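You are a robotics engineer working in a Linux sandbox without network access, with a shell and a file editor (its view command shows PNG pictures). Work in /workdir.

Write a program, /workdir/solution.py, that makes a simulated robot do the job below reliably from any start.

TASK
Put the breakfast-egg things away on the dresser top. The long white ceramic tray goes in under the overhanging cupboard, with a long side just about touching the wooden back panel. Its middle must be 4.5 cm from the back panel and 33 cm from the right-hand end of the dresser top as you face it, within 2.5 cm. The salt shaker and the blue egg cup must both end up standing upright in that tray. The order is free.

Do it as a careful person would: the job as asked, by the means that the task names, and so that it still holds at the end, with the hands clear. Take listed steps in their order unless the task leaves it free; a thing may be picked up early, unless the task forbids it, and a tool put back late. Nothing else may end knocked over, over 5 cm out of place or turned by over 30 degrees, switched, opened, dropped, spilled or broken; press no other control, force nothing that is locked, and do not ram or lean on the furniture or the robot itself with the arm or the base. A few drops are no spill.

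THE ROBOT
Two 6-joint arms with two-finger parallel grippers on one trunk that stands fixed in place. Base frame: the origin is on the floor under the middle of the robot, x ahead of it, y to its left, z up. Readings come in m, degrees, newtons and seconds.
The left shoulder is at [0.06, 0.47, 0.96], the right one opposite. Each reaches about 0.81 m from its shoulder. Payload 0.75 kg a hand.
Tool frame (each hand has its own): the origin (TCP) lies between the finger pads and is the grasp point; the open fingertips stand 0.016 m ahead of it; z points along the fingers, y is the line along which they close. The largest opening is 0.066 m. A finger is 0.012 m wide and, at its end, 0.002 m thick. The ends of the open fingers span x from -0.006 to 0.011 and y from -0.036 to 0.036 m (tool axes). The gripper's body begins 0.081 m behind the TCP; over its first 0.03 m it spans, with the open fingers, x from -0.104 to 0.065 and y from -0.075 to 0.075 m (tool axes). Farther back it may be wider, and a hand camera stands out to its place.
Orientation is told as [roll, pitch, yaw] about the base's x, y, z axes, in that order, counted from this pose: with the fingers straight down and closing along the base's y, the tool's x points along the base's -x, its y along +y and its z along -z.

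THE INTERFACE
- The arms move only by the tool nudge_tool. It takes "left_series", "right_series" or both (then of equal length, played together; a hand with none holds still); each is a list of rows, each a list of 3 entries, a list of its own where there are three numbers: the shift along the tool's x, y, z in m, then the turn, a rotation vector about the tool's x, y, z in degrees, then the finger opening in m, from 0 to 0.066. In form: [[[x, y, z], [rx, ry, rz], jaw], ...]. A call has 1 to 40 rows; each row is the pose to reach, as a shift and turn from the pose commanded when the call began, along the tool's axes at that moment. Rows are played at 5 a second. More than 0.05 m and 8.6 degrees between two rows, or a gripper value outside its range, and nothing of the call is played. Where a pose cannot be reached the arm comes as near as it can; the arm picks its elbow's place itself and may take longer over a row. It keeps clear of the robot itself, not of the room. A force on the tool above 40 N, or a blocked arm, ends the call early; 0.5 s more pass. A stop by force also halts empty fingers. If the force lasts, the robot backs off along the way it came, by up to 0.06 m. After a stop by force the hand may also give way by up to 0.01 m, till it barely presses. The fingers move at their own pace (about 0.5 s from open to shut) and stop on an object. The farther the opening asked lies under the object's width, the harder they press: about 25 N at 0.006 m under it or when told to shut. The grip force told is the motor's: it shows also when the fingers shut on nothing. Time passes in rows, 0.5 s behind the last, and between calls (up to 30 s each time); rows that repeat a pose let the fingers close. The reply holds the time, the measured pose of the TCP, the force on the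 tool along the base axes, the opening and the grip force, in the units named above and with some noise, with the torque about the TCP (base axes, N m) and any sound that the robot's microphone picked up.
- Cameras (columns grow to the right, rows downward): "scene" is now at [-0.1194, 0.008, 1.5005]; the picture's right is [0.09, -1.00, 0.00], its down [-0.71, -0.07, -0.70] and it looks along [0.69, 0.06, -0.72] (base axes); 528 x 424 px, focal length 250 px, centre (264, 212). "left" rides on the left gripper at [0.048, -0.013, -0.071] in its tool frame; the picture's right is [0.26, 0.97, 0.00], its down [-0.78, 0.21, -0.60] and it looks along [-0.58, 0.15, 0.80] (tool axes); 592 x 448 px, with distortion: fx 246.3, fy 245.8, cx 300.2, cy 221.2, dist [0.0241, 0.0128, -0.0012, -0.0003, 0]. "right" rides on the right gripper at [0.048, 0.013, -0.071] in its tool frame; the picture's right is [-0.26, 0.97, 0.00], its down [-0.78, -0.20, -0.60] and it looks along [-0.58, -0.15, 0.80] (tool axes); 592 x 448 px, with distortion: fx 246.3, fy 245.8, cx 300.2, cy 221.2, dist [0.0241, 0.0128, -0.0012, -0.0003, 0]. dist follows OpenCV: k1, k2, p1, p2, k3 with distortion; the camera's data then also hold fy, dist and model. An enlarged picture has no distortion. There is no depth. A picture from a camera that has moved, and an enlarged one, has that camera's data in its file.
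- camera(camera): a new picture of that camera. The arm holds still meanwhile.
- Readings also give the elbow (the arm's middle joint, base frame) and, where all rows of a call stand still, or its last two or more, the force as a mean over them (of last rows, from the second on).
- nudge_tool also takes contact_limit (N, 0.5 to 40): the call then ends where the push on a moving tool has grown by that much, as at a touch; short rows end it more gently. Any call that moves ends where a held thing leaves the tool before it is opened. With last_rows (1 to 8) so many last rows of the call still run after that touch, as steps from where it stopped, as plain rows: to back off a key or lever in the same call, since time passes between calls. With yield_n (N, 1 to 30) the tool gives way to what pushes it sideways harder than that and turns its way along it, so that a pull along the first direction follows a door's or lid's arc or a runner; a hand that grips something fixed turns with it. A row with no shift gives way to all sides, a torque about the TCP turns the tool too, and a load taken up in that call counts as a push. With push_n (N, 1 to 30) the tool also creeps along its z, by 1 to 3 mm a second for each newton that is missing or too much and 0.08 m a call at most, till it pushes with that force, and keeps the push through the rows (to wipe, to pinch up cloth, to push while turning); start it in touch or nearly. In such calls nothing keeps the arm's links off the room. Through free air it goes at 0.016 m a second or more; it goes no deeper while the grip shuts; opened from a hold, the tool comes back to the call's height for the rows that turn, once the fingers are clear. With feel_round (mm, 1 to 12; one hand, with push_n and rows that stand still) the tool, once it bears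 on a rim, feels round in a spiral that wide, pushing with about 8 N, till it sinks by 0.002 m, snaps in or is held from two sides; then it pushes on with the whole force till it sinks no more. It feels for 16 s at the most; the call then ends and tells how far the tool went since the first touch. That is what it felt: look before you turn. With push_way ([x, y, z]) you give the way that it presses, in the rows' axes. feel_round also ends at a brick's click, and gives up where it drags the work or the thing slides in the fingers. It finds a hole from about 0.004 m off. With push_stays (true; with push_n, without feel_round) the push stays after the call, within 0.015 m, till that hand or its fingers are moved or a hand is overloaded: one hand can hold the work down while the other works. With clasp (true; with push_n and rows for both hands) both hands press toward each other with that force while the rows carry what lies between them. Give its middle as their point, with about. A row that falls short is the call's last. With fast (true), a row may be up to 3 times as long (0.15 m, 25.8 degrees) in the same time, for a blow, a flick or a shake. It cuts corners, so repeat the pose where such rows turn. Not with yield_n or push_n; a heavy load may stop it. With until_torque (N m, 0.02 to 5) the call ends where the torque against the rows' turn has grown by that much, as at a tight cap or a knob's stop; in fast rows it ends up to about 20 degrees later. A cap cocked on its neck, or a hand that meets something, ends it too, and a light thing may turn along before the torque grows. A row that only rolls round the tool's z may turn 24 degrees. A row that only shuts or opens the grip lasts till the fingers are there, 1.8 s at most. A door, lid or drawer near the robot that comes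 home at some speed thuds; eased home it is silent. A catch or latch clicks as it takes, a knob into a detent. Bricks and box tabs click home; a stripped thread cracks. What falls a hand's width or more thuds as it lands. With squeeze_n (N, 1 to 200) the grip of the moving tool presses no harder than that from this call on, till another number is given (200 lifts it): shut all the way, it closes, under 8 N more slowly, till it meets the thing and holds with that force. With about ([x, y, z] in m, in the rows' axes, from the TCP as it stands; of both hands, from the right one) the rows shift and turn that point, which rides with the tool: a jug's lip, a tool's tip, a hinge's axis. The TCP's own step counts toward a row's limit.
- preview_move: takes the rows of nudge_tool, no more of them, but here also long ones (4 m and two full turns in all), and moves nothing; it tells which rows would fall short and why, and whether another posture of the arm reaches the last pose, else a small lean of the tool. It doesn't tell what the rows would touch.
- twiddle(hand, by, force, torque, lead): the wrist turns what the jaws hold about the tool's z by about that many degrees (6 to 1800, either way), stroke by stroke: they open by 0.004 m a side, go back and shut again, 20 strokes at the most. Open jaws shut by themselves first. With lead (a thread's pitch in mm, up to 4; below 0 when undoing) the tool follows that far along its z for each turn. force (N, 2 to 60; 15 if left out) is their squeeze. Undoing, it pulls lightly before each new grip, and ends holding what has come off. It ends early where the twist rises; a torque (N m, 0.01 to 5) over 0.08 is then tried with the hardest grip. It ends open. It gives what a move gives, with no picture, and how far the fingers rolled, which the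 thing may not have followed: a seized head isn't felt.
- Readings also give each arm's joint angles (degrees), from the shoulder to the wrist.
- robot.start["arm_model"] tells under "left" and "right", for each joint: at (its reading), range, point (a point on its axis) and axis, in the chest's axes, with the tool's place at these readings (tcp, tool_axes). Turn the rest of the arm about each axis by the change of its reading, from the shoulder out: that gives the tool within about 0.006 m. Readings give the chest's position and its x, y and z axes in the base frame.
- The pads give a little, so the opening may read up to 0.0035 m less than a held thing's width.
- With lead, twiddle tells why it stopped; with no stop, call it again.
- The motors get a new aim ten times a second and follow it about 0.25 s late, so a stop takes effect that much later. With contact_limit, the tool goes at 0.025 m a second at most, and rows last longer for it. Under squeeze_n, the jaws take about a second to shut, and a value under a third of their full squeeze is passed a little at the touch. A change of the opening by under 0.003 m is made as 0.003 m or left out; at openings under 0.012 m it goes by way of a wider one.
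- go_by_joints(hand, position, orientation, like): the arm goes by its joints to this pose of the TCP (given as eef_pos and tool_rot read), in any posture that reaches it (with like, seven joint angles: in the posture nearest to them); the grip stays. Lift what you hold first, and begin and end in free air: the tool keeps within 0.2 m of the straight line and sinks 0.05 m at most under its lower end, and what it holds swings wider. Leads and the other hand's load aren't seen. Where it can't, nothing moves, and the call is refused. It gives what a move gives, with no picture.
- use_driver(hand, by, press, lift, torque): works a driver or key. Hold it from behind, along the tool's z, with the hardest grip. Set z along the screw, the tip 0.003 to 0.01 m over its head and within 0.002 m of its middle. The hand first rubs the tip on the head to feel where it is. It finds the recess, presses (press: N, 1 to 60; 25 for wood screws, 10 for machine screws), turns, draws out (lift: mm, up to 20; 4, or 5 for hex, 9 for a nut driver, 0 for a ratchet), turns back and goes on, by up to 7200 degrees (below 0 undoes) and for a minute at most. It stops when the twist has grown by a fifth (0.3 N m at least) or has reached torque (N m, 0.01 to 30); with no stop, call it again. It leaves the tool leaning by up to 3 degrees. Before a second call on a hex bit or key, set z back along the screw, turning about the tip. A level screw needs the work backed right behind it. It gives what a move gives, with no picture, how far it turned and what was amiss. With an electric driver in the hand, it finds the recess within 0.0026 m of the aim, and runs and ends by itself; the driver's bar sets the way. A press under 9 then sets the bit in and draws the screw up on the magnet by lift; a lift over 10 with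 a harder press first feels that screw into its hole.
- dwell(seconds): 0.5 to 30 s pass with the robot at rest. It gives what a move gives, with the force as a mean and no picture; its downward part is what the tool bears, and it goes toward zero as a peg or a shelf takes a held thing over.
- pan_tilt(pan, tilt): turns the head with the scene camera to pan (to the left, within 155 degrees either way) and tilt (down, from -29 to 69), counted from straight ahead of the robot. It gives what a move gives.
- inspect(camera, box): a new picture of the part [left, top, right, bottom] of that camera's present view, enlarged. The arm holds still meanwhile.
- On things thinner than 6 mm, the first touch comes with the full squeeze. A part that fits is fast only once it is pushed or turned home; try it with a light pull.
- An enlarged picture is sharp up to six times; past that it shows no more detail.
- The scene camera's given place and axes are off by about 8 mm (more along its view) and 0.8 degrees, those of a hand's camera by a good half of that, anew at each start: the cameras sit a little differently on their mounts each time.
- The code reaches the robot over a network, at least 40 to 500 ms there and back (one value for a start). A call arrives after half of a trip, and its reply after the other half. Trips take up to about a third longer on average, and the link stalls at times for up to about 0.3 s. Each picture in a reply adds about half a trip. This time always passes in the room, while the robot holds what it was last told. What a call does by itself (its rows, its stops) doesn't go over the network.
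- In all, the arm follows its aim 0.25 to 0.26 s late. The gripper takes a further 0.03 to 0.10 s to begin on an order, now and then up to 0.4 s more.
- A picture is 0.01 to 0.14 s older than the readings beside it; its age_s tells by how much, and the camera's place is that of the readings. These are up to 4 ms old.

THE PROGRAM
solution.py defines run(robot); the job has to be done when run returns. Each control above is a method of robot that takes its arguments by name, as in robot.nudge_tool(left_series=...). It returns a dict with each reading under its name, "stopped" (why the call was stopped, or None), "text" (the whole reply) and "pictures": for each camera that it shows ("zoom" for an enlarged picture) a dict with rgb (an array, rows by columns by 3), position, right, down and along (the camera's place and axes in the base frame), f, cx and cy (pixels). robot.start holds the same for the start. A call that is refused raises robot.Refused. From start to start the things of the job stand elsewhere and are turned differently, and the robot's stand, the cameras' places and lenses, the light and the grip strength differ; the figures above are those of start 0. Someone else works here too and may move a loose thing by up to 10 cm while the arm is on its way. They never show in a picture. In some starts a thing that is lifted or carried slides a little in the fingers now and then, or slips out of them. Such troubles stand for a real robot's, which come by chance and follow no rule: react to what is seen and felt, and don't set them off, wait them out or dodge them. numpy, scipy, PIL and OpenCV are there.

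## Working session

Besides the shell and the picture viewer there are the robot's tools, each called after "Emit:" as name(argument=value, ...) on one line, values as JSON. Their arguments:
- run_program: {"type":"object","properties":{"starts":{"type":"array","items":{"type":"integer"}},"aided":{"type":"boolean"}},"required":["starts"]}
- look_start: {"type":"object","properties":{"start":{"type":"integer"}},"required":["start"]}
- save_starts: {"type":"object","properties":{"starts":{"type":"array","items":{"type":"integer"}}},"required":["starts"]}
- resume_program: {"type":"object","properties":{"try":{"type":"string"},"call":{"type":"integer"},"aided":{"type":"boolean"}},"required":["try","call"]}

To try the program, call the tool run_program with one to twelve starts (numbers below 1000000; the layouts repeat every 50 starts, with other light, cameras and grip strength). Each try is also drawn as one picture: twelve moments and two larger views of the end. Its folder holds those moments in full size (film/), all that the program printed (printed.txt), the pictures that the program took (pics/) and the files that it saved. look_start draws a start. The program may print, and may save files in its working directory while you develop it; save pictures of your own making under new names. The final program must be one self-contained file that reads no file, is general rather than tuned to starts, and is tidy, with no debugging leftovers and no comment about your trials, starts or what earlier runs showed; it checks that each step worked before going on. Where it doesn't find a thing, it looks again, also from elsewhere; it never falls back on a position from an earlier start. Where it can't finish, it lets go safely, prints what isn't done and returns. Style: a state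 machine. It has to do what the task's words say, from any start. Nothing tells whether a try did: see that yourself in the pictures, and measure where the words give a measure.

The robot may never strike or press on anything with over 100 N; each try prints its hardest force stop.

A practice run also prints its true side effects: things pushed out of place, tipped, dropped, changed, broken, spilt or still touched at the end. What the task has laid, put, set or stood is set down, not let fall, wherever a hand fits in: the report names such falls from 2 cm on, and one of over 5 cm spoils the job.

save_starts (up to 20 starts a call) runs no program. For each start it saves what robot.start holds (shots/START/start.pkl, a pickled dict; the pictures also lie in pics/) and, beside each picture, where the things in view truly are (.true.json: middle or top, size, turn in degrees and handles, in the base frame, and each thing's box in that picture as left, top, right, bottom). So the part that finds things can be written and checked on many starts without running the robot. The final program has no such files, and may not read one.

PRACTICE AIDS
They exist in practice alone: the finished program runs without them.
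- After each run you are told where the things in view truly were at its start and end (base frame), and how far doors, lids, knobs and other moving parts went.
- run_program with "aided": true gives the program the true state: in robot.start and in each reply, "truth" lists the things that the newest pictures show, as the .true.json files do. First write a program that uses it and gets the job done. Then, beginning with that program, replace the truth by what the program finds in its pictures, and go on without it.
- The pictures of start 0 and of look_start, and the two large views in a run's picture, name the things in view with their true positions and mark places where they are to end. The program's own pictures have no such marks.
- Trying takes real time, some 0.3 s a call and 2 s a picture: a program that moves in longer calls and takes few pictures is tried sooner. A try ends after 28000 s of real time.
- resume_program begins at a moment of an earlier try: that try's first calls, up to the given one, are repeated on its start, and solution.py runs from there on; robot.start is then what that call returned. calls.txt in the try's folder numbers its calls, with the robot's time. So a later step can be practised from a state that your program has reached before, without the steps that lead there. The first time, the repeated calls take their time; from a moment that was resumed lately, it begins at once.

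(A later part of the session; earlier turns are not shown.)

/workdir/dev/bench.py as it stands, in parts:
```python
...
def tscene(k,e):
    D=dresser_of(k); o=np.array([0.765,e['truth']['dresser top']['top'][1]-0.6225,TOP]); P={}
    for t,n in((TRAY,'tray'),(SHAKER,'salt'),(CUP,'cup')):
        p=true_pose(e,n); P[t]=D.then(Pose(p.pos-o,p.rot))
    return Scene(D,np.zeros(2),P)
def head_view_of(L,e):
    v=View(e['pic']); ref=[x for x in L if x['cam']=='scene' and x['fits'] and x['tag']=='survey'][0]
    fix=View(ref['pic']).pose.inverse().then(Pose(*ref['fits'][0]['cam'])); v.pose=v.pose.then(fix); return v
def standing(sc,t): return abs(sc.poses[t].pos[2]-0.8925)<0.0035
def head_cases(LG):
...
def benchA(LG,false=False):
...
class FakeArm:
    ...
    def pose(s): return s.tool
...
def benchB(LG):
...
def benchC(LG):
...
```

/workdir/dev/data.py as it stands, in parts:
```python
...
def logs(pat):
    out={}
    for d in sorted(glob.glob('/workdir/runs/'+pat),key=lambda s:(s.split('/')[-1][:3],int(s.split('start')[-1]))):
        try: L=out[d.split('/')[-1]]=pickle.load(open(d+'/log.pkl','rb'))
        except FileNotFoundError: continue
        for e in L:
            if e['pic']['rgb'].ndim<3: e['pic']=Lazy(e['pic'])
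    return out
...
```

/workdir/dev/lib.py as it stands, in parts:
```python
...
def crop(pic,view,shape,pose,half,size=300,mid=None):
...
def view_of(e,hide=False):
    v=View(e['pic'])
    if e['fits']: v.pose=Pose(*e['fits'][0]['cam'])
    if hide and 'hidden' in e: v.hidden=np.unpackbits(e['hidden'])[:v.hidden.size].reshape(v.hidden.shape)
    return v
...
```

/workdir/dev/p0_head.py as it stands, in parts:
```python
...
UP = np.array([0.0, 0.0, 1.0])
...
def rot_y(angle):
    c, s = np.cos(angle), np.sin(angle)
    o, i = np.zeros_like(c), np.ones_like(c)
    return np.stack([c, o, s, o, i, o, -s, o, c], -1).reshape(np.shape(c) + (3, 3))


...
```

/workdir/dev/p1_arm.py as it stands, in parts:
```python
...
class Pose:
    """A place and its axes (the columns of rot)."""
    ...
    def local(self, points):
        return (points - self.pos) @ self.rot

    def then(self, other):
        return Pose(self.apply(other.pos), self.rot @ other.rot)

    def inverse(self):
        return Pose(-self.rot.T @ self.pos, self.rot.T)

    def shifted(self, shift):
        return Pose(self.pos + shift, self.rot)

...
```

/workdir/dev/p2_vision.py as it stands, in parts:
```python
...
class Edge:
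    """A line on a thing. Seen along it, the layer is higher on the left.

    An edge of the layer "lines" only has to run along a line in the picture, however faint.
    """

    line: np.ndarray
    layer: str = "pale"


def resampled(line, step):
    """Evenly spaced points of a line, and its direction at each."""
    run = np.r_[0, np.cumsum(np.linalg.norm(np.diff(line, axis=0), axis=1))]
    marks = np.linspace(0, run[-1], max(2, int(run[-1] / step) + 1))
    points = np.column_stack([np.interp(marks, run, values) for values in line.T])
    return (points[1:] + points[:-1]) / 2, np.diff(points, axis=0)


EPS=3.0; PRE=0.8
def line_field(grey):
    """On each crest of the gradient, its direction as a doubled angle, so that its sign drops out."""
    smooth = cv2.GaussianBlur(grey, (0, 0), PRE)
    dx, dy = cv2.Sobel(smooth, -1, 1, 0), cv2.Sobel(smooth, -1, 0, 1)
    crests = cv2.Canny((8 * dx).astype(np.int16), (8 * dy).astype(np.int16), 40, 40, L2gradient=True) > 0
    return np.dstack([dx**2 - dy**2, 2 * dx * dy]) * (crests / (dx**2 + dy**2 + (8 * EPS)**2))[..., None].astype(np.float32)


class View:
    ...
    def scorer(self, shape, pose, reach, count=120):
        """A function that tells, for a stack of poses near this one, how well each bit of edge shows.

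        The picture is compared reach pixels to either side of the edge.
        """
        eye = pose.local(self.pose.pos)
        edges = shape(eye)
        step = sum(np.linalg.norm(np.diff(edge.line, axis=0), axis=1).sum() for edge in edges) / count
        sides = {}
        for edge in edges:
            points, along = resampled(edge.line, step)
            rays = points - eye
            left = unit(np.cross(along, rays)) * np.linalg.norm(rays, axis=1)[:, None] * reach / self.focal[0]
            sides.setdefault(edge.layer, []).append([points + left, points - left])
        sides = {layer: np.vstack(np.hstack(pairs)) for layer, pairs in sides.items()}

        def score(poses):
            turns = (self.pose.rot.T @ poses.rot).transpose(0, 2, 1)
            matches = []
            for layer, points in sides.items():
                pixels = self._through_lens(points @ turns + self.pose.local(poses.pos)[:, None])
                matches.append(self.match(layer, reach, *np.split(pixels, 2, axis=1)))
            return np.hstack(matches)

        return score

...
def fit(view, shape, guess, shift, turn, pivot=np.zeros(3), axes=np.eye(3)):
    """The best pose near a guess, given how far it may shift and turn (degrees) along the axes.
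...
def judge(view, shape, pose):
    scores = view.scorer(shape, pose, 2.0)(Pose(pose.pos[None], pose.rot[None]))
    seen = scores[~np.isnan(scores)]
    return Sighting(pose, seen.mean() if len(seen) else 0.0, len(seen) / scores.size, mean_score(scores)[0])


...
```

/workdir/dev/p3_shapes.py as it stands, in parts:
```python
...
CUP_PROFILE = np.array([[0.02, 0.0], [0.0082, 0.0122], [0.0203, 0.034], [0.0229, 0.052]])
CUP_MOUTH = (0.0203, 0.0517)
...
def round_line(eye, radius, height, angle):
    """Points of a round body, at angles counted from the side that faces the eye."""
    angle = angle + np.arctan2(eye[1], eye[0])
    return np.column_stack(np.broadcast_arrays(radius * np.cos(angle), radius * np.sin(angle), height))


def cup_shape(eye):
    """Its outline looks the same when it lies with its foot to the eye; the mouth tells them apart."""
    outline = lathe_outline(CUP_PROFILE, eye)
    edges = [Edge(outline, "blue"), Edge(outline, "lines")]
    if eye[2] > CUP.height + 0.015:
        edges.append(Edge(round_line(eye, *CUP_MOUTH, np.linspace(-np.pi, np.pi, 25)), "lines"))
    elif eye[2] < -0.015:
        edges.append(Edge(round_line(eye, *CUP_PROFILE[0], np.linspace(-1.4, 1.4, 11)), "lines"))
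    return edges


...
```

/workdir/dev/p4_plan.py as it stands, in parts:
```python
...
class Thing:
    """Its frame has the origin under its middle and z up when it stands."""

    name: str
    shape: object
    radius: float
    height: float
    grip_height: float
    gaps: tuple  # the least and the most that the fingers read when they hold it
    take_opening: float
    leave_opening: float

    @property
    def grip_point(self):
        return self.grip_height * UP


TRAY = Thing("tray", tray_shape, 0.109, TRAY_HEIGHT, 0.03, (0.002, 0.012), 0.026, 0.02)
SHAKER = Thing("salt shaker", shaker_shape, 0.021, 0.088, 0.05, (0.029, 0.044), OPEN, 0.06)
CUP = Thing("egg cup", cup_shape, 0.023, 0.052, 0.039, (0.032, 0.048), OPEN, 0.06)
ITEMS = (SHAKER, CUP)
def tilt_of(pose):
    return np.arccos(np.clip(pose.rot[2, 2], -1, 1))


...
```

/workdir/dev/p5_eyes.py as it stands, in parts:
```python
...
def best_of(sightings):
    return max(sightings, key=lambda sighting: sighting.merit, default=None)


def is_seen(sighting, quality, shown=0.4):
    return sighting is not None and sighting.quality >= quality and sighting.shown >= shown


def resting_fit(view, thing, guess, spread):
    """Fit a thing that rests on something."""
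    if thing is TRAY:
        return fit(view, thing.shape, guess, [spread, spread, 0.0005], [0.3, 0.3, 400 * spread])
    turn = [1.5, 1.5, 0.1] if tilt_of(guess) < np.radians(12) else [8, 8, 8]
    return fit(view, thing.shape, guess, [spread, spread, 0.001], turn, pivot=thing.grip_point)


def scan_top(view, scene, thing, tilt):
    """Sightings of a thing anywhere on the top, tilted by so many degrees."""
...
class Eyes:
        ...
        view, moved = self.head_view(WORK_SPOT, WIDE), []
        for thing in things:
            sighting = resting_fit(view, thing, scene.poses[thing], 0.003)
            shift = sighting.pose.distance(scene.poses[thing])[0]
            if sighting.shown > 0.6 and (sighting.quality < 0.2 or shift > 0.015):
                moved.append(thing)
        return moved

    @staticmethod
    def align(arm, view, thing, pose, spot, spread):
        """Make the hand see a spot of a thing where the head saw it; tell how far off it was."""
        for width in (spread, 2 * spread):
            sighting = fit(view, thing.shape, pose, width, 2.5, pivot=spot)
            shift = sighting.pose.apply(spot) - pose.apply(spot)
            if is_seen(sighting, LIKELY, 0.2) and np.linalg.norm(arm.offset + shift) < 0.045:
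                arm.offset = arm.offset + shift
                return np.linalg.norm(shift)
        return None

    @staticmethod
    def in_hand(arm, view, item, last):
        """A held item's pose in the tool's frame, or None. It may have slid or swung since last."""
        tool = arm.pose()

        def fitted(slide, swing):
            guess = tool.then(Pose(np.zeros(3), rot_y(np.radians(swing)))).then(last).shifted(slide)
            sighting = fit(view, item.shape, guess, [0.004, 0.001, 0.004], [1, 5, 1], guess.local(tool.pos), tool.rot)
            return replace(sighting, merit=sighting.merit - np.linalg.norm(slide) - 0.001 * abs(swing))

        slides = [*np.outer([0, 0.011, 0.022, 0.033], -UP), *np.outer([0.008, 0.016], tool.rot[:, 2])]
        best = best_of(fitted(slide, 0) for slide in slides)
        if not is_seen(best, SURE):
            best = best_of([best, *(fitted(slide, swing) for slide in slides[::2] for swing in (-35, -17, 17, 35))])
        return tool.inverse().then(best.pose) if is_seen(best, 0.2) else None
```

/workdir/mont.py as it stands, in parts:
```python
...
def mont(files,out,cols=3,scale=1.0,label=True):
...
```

View /tmp/a.png

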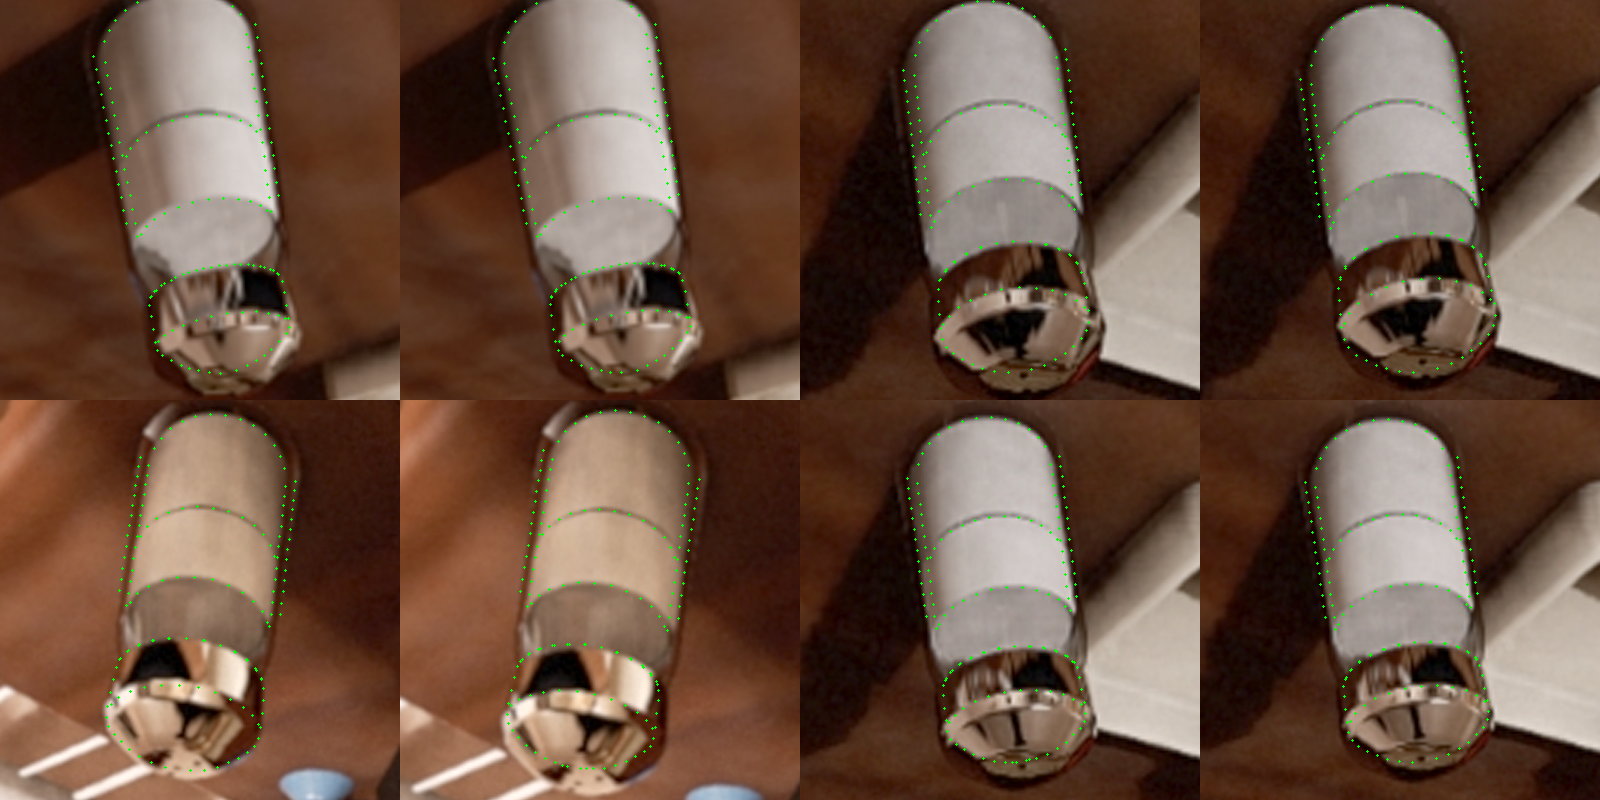

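```bash
cd /workdir; python - <<'E'
f='/workdir/dev/p5_eyes.py'
s=open(f).read()
a=s.index('    @staticmethod\n    def in_hand')
s=s[:a]+'''    @staticmethod
    def in_hand(arm, view, item, last):
        """A held item's pose in the tool's frame: the last one, unless another matches clearly better."""
        tool = arm.pose()

        def fitted(slide, swing):
            guess = tool.then(Pose(np.zeros(3), rot_y(np.radians(swing)))).then(last).shifted(slide)
            sighting = fit(view, item.shape, guess, [0.004, 0.001, 0.004], [1, 4, 1], guess.local(tool.pos), tool.rot)
            return replace(sighting, merit=sighting.merit - np.linalg.norm(slide) - 0.002 * abs(swing))

        slides = [*np.outer([0, 0.011, 0.022, 0.033], -UP), *np.outer([0.008, 0.016], tool.rot[:, 2])]
        best = best_of(fitted(slide, 0) for slide in slides)
        if not is_seen(best, item.likely):
            best = best_of([best, *(fitted(slide, swing) for slide in slides[::2] for swing in (-35, -17, 17, 35))])
        if is_seen(best, item.likely, 0.3) and best.merit > judge(view, item.shape, tool.then(last)).merit + 0.06:
            return tool.inverse().then(best.pose)
        return last
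'''
open(f,'w').write(s)
def sub(f,a,b):
    s=open(f).read(); assert s.count(a)==1,(f,a,s.count(a)); open(f,'w').write(s.replace(a,b))
f='/workdir/dev/p4_plan.py'
sub(f,'''    shape: object
''','''    shape: object
    likely: float  # qualities of a sighting that may be the thing, and that surely is
    sure: float
''')
sub(f,'tray_shape, 0.109','tray_shape, 0.45, 0.6, 0.109')
sub(f,'shaker_shape, 0.021','shaker_shape, 0.31, 0.4, 0.021')
sub(f,'cup_shape, 0.023','cup_shape, 0.33, 0.48, 0.023')
E
cat >> dev/bench.py <<'E'
def benchD(LG,things=ITEMS):
    R={}
    for k,L in LG.items():
        seen=set()
        for i,e in enumerate(L):
            if e['cam']=='scene' and e['tag']=='survey' and e['pic']['f']<900 and e['box'] is not None:
                sc=tscene(k,e); v=head_view_of(L,e)
                for t in things:
                    p=sc.poses[t]; key=(t.name,*(p.pos*50).round())
                    if key in seen or not standing(sc,t): continue
                    seen.add(key); where='wood' if p.pos[2]<0.8925 else 'tray' if p.pos[0]<0.68 else 'back'
                    ss=sorted(scan_top(v,sc,t,0),key=lambda s:-s.merit); ok=[np.linalg.norm(s.pose.pos-p.pos)<0.009 for s in ss]
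                    R.setdefault((t.name,where),[]).append((ok.index(True) if any(ok) else 9,max([s.quality for s,o in zip(ss,ok) if o],default=0),max([s.quality for s,o in zip(ss,ok) if not o],default=0),resting_fit(v,t,p,0.003).quality,max(resting_fit(v,t,p.shifted(np.array(d)),0.003).quality for d in([.05,0,0],[0,-.05,0],[-.03,.03,0]))))
    for key,r in sorted(R.items()):
        a=np.array(r); print(key,'ranks',a[:,0].astype(int).tolist(),'true q %.2f..%.2f false max %.2f | glance true min %.2f off max %.2f'%(a[:,3].min(),a[:,1].max(),a[:,2].max(),a[:,3].min(),a[:,4].max()))
E
cat > dev/t.py <<'E'
exec(open('/workdir/dev/bench.py').read())
LG={**logs('009*'),**logs('010*')}
def only(LG,sh): return {k:[e if not(e['fits'] and e['fits'][0]['shape']==sh) else dict(e,fits=[]) for e in L] for k,L in LG.items()}
if sys.argv[1]=='a': benchA(only(LG,'shaker_shape'),True); benchB(LG)
else: benchD(LG); benchC(LG)
E
export OMP_NUM_THREADS=1 OPENBLAS_NUM_THREADS=1; (timeout 560 python -u dev/t.py a > /tmp/o1 2>&1 & timeout 560 python -u dev/t.py b > /tmp/o2 2>&1; wait); cat /tmp/o1 /tmp/o2
```

```text
('egg cup', 'back') 8 err med 2.5 max 3.2 q min 0.41 med 0.48 false stand 0.16 lying 0.55 margin -0.06 ('010_start5', 84)
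('egg cup', 'tray') 9 err med 1.0 max 2.2 q min 0.48 med 0.51 false stand 0.18 lying 0.55 margin -0.07 ('010_start8', 30)
('egg cup', 'wood') 11 err med 1.3 max 2.3 q min 0.64 med 0.68 false stand 0.23 lying 0.66 margin 0.02 ('010_start1', 9)
('egg cup', False) 27 spread med 0.2 n>4mm 1 q min 0.42 bestq min 0.43 med 0.59 [('start5', 40, 9), ('start2', 36, 2), ('start8', 15, 1), ('start18', 63, 1)]
('egg cup', True) 18 spread med 0.5 n>4mm 0 q min 0.57 bestq min 0.57 med 0.66 [('start18', 12, 2), ('start13', 11, 1), ('start5', 38, 1), ('start18', 60, 1)]
('salt shaker', False) 32 spread med 0.3 n>4mm 0 q min 0.42 bestq min 0.42 med 0.47 [('start18', 44, 3), ('start13', 35, 3), ('start11', 13, 2), ('start1', 16, 1)]
('salt shaker', True) 19 spread med 0.9 n>4mm 1 q min 0.42 bestq min 0.42 med 0.45 [('start13', 32, 5), ('start18', 42, 3), ('start3', 38, 2), ('start0', 13, 2)]
('egg cup', 'back') ranks [0, 0, 0, 0, 0, 0, 0, 0] true q 0.48..0.58 false max 0.40 | glance true min 0.48 off max 0.17
('egg cup', 'tray') ranks [0, 0, 0, 0, 0, 0, 0, 0, 0] true q 0.49..0.57 false max 0.37 | glance true min 0.49 off max 0.23
('egg cup', 'wood') ranks [0, 0, 0, 0, 0, 0, 0, 0, 0, 0, 0] true q 0.63..0.71 false max 0.40 | glance true min 0.63 off max 0.18
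('salt shaker', 'back') ranks [0, 0, 0, 0, 0, 0, 0, 0] true q 0.24..0.34 false max 0.27 | glance true min 0.24 off max 0.25
('salt shaker', 'tray') ranks [0, 0, 0, 0, 0, 0, 0, 0, 0] true q 0.30..0.42 false max 0.33 | glance true min 0.30 off max 0.23
('salt shaker', 'wood') ranks [0, 0, 0, 0, 0, 0, 0, 0, 0, 0] true q 0.41..0.45 false max 0.31 | glance true min 0.41 off max 0.21
start0 |sal 3/3:44 0/0:46 0/0:47 0/0:50 0/0:45
start3 |egg 4/1:57 0/0:60 0/0:65 0/0:67 0/0:65 0/0:52 |sal 2/1:44 0/0:44 0/0:45 0/0:43
start1 |sal 1/3:46 0/0:46 0/0:43 0/0:46 0/0:41 |egg 2/3:51 0/0:60 0/0:57 0/0:56 0/0:51 0/0:60
start2 |sal 2/3:43 0/0:46 0/0:41 0/0:44 0/0:48 |egg 7/4:57#37 0/0:62 0/0:61 0/0:57
start5 |egg 5/1:62#41 0/0:66 0/0:68 0/0:56 |sal 3/2:47 0/0:48 0/0:44 0/0:43
start8 |egg 3/4:49 1/3:62 1/2:64 1/3:62 2/2:61 |sal 2/2:31 1/4:42 0/0:37 2/2:39 3/4:42 0/4:44 2/5:48 0/4:49
start11 |sal 1/1:45 0/0:47 0/0:51 0/0:48 0/0:45 |egg 4/2:60#33 0/0:65 0/0:67 0/0:64 0/0:58 0/0:63
start13 |egg 3/2:62 0/0:66 0/0:67 0/0:69 0/0:64 0/0:67 |sal 1/3:48 0/0:51 0/0:50 0/0:46 0/0:49 0/0:47
start17 |egg 4/1:59#16 0/0:61 0/0:58 0/0:62 0/0:56 0/0:51 |sal 4/1:47 0/0:47 5/2:45#41 0/0:46 0/0:45
start18 |sal 2/2:41 0/0:39 0/0:43 0/0:45 |egg 5/3:60#66 0/0:68 0/0:64 0/0:58 0/0:57
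```

```bash
cd /workdir; cat > dev/t.py <<'E'
exec(open('/workdir/dev/bench.py').read())
LG={**logs('009*'),**logs('010*')}; ims=[]
for n,(k,i,L,e,sc,t) in enumerate(c for c in head_cases(LG) if c[5] is CUP):
    if n%5: continue
    v=view_of(e); p=sc.poses[t]; s0=resting_fit(v,t,p,0.005)
    s=max([s for tl in(90,65,35) for s in scan_top(v,sc,t,tl) if tilt_of(s.pose)>0.5 and s.shown>.8],key=lambda s:s.quality)
    print(k,i,'%.2f %.2f tilt %.0f z %.3f'%(s0.quality,s.quality,np.degrees(tilt_of(s.pose)),s.pose.pos[2]))
    ims+=[crop(e['pic'],v,t.shape,x.pose,0.04,260,mid=[0,0,.026]) for x in(s0,s)]
mont(ims,'/tmp/a.png',cols=6)
E
export OMP_NUM_THREADS=1 OPENBLAS_NUM_THREADS=1; python dev/t.py
```

```text
009_start0 9 0.68 0.62 tilt 84 z 0.923
010_start1 56 0.63 0.50 tilt 43 z 0.898
010_start5 9 0.68 0.66 tilt 83 z 0.923
010_start11 9 0.65 0.57 tilt 89 z 0.912
010_start13 67 0.51 0.51 tilt 68 z 0.903
010_start18 26 0.64 0.62 tilt 88 z 0.925
```

View /tmp/a.png

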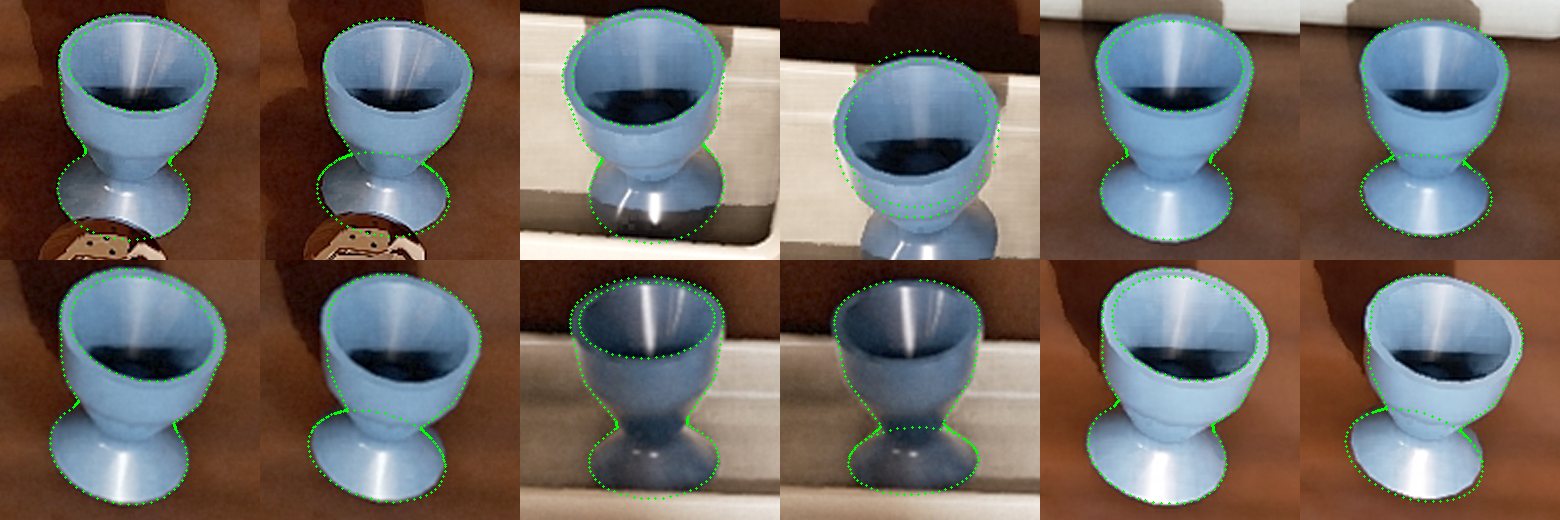

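```bash
cd /workdir; python - <<'E'
def sub(f,a,b):
    s=open(f).read(); assert s.count(a)==1,(f,a,s.count(a)); open(f,'w').write(s.replace(a,b))
f='/workdir/dev/p2_vision.py'
sub(f,'''    layer: str = "pale"
''','''    layer: str = "pale"
    weight: float = 1.0

    def length(self):
        return np.linalg.norm(np.diff(self.line, axis=0), axis=1).sum()
''')
sub(f,'''sum(np.linalg.norm(np.diff(edge.line, axis=0), axis=1).sum() for edge in edges) / count''','''sum(edge.weight * edge.length() for edge in edges) / count''')
sub(f,'resampled(edge.line, step)','resampled(edge.line, step / edge.weight)')
sub(f,'''EPS=3.0; PRE=0.8
''','')
sub(f,'''(0, 0), PRE)''','''(0, 0), 0.8)''')
sub(f,'''    return np.dstack([dx**2 - dy**2, 2 * dx * dy]) * (crests / (dx**2 + dy**2 + (8 * EPS)**2))[..., None].astype(np.float32)''','''    return np.dstack([dx**2 - dy**2, 2 * dx * dy]) * (crests / (dx**2 + dy**2 + 600))[..., None]''')
f='/workdir/dev/p3_shapes.py'
sub(f,'''    edges = [Edge(outline, "blue"), Edge(outline, "lines")]
    if eye[2] > CUP.height + 0.015:
        edges.append(Edge(round_line(eye, *CUP_MOUTH, np.linspace(-np.pi, np.pi, 25)), "lines"))
    elif eye[2] < -0.015:
        edges.append(Edge(round_line(eye, *CUP_PROFILE[0], np.linspace(-1.4, 1.4, 11)), "lines"))
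    return edges
''','''    end = CUP_MOUTH if eye[2] > CUP_MOUTH[1] / 2 else CUP_PROFILE[0]
    return [Edge(outline, "blue"), Edge(outline, "lines", 0.5),
            Edge(round_line(eye, *end, np.linspace(-1.2, 1.2, 11)), "lines", 3)]
''')
E
cat > dev/t.py <<'E'
exec(open('/workdir/dev/bench.py').read())
LG={**logs('009*'),**logs('010*')}
def only(LG,sh): return {k:[e if not(e['fits'] and e['fits'][0]['shape']==sh) else dict(e,fits=[]) for e in L] for k,L in LG.items()}
LG=only(LG,'shaker_shape')
if sys.argv[1]=='a': benchA(LG,True); benchB(LG)
else: benchD(LG,[CUP]); benchC(LG)
E
export OMP_NUM_THREADS=1 OPENBLAS_NUM_THREADS=1; (timeout 560 python -u dev/t.py a > /tmp/o1 2>&1 & timeout 560 python -u dev/t.py b > /tmp/o2 2>&1; wait); cat /tmp/o1 /tmp/o2
```

```text
('egg cup', 'back') 8 err med 2.8 max 3.8 q min 0.48 med 0.56 false stand 0.24 lying 0.61 margin -0.04 ('010_start1', 71)
('egg cup', 'tray') 9 err med 1.2 max 2.1 q min 0.51 med 0.57 false stand 0.23 lying 0.59 margin -0.01 ('010_start8', 30)
('egg cup', 'wood') 11 err med 1.2 max 2.4 q min 0.67 med 0.71 false stand 0.28 lying 0.64 margin 0.07 ('010_start1', 9)
('egg cup', False) 27 spread med 0.2 n>4mm 1 q min 0.42 bestq min 0.42 med 0.55 [('start2', 35, 4), ('start1', 37, 2), ('start17', 14, 2), ('start3', 14, 1)]
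('egg cup', True) 18 spread med 0.4 n>4mm 0 q min 0.55 bestq min 0.55 med 0.68 [('start8', 11, 1), ('start13', 11, 1), ('start18', 61, 1), ('start18', 12, 1)]
('egg cup', 'back') ranks [0, 0, 0, 0, 0, 0, 0, 0] true q 0.53..0.61 false max 0.44 | glance true min 0.53 off max 0.23
('egg cup', 'tray') ranks [0, 0, 0, 0, 0, 0, 0, 0, 0] true q 0.54..0.64 false max 0.41 | glance true min 0.54 off max 0.26
('egg cup', 'wood') ranks [0, 0, 0, 0, 0, 0, 0, 0, 0, 0, 0] true q 0.69..0.75 false max 0.42 | glance true min 0.69 off max 0.25
start0 
start3 |egg 4/0:55 0/0:58 0/0:61 0/0:61 0/0:62 0/0:56
start1 |egg 3/5:50 0/0:54 0/0:46 0/0:47 0/0:46 0/0:61
start2 |egg 6/4:54#37 0/0:60 0/0:60 0/0:59
start5 |egg 5/2:59#41 0/0:62 0/0:63 0/0:56
start8 |egg 4/5:46#16 0/0:53 0/0:52 0/0:48 1/2:52
start11 |egg 6/2:51#33 0/0:59 0/0:58 0/0:54 0/0:49 0/0:56
start13 |egg 4/2:54 0/0:57 0/0:58 0/0:61 0/0:54 0/0:58
start17 |egg 4/2:58 0/0:62 0/0:58 0/0:61 0/0:56 0/0:51
start18 |egg 5/3:58#66 0/0:64 0/0:62 0/0:60 0/0:59
```

```bash
cd /workdir; for s in 5 18; do echo == $s; grep -B5 SETBACK runs/010_start$s/dev.txt | cut -c1-130; done; echo == 2; grep -B9 -A3 SETBACK runs/010_start2/dev.txt | cut -c1-130; grep -h 'align tray' runs/010*/dev.txt | awk '{print $5}' | sort | uniq -c | awk '{printf "%s:%s ",$2,$1}'; echo; for s in 1 5 11 13 17 18; do grep -B3 RELEASE runs/010_start$s/dev.txt | tail -3 | head -2| cut -c1-130; done
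```

```text
== 5
  40.9   #13 align tray q0.19 s0.52 at [627.7 54.9 895.1] d [0.9 4.2 5.1] tilt5 yaw-1.7
  40.9   #13 align tray q0.41 s0.48 at [641.7 72.6 903.0] d [14.9 21.9 13.0] tilt2 yaw-1.9
  44.0   move l [585.5 149.4 962.1] err [0.1 0.2 1.6] off [29.7 26.2 9.9] bend53 F [-1.8, 0.6, -8.4]
  44.0   #14 align tray q0.54 s0.63 at [641.4 58.0 882.8] d [14.6 7.3 -7.2] tilt4 yaw3.8
  44.0   #14 align tray q0.54 s0.66 at [644.4 61.6 880.9] d [17.6 10.9 -9.1] tilt3 yaw3.2
  44.0 SETBACK the hand does not see the tray where it was
== 18
  28.8   #12 align cup q0.13 s1.00 at [400.1 -136.4 896.9] d [11.4 11.9 6.9] tilt1 yaw-46.7
  28.8   #12 align cup q0.32 s0.93 at [434.1 -147.1 894.8] d [45.4 1.3 4.8] tilt3 yaw-46.7
  31.7   move l [357.6 -115.0 959.8] err [-0.8 -1.9 0.5] off [42.7 2.1 -2.7] bend59 F [-7.2, 16.3, 2.1]
  31.7   #13 align cup q0.48 s1.00 at [395.3 -152.0 890.9] d [6.6 -3.6 0.9] tilt2 yaw-45.9
  31.7   #13 align cup q0.48 s1.00 at [396.0 -152.4 890.7] d [7.3 -4.0 0.7] tilt1 yaw-46.5
  31.7 SETBACK the hand does not see the egg cup where it was
--
  59.8   #19 moved_things cup q0.61 s1.00 at [439.2 -153.4 889.9] d [-1.7 -0.0 -0.1] tilt1 yaw-0.0
  59.8   #20 align tray q0.56 s0.56 at [427.7 184.5 864.5] d [-37.5 -11.0 -25.5] tilt3 yaw3.0
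  63.1   move l [425.2 223.5 1015.0] err [-0.6 -0.1 -0.8] off [9.3 -12.4 -29.0] bend88 F [16.2, -3.9, -0.1]
  63.1   #21 align tray q0.65 s0.63 at [493.5 181.0 875.9] d [28.3 -14.5 -14.1] tilt2 yaw1.0
  63.1   #21 align tray q0.63 s0.68 at [495.2 168.1 873.3] d [30.0 -27.4 -16.7] tilt2 yaw1.7
  63.1 SETBACK the hand does not see the tray where it was
== 2
 115.7   #55 align tray q0.70 s0.34 at [519.2 44.7 890.3] d [2.7 -2.5 0.3] tilt2 yaw0.4
 115.7 GRIP
 118.6 SLIDE
 122.3   move l [598.6 169.4 920.0] err [-1.3 -0.1 -4.1] off [8.2 15.4 -0.7] bend71 F [-16.0, 9.6, 1.5]
 122.3   #56 slide_to tray q0.66 s0.62 at [602.9 71.2 889.9] d [-1.1 -0.5 -0.1] tilt0 yaw-4.3
 126.0   move l [683.3 193.7 920.0] err [-1.3 0.1 -5.5] off [8.2 15.4 -0.7] bend47 F [-24.9, 13.9, -1.2]
 126.0   #57 slide_to tray q0.70 s0.61 at [692.4 96.8 889.9] d [-0.8 0.5 -0.1] tilt0 yaw0.4
 128.5 REPLY nudge_tool stopped in row 8 (left hand): the force on the tool passed its limit at 40 N (the readings are from after 
 129.2   move l [717.8 192.8 920.0] err [-2.9 -0.1 -6.6] off [8.2 15.4 -0.7] bend30 F [-2.8, 2.4, 7.3]
 129.2 SETBACK the left arm was stopped in row 8 (left hand): the force on the tool passed its limit at 40 N (the readings are fro
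 129.2 RECOVER
 134.8   move l [596.9 185.3 1015.0] err [0.1 0.0 -0.3] off [8.2 15.4 -0.7] bend63 F [20.0, -12.6, -0.9]
 140.2   move l [260.0 520.0 1080.0] err [-2.0 1.2 -0.3] off [8.2 15.4 -0.7] bend106 F [-6.2, -4.4, -9.7]
q0.19:1 q0.41:1 q0.54:2 q0.56:2 q0.57:1 q0.58:2 q0.60:1 q0.63:1 q0.64:2 q0.65:1 q0.66:2 q0.67:1 q0.68:1 q0.70:1 q0.74:3 q0.75:4 q0.76:4 q0.77:6 q0.78:6 q0.79:7 q0.80:9 q0.81:10 q0.82:8 q0.83:5 q0.84:2 q0.85:2 q0.86:1 
 178.1   move l [706.3 300.4 920.0] err [-1.1 -3.8 1.4] off [8.1 3.5 -0.9] bend55 F [-20.4, 6.4, 3.4]
 178.1   #66 slide_to tray q0.64 s0.71 at [708.8 194.3 889.9] d [-2.4 0.8 -0.1] tilt0 yaw0.1
 261.8   move l [712.4 195.1 920.0] err [-2.2 -4.2 6.4] off [6.2 -1.5 -5.8] bend32 F [-22.1, 10.5, 4.4]
 261.8   #79 slide_to tray q0.71 s0.69 at [710.7 85.9 889.9] d [-2.3 -1.0 -0.1] tilt0 yaw-1.1
 181.2   move l [723.9 198.8 920.0] err [-1.8 -4.0 1.6] off [-4.3 3.6 -6.3] bend33 F [-24.8, 13.4, 3.7]
 181.2   #59 slide_to tray q0.69 s0.66 at [724.7 97.1 890.0] d [-2.0 0.4 -0.0] tilt0 yaw0.4
 167.8   move l [727.4 208.7 920.0] err [-1.8 -4.3 4.7] off [-7.3 -5.7 -7.6] bend36 F [-24.6, 10.7, 4.9]
 167.8   #62 slide_to tray q0.71 s0.68 at [729.0 109.3 890.0] d [-1.5 -1.0 -0.0] tilt0 yaw0.2
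 209.4   move l [712.1 201.2 920.0] err [-1.9 -1.5 -2.2] off [10.5 13.5 -7.1] bend34 F [-28.9, 14.7, 1.7]
 209.4   #64 slide_to tray q0.74 s0.64 at [713.9 104.9 890.1] d [-1.6 1.2 0.1] tilt0 yaw0.6
 256.9   move l [729.4 203.6 920.0] err [-2.3 -3.6 2.3] off [-8.3 11.2 -7.9] bend34 F [-26.3, 12.0, 2.8]
 256.9   #89 slide_to tray q0.69 s0.65 at [733.9 105.1 890.0] d [-1.5 0.6 0.0] tilt0 yaw0.1
```

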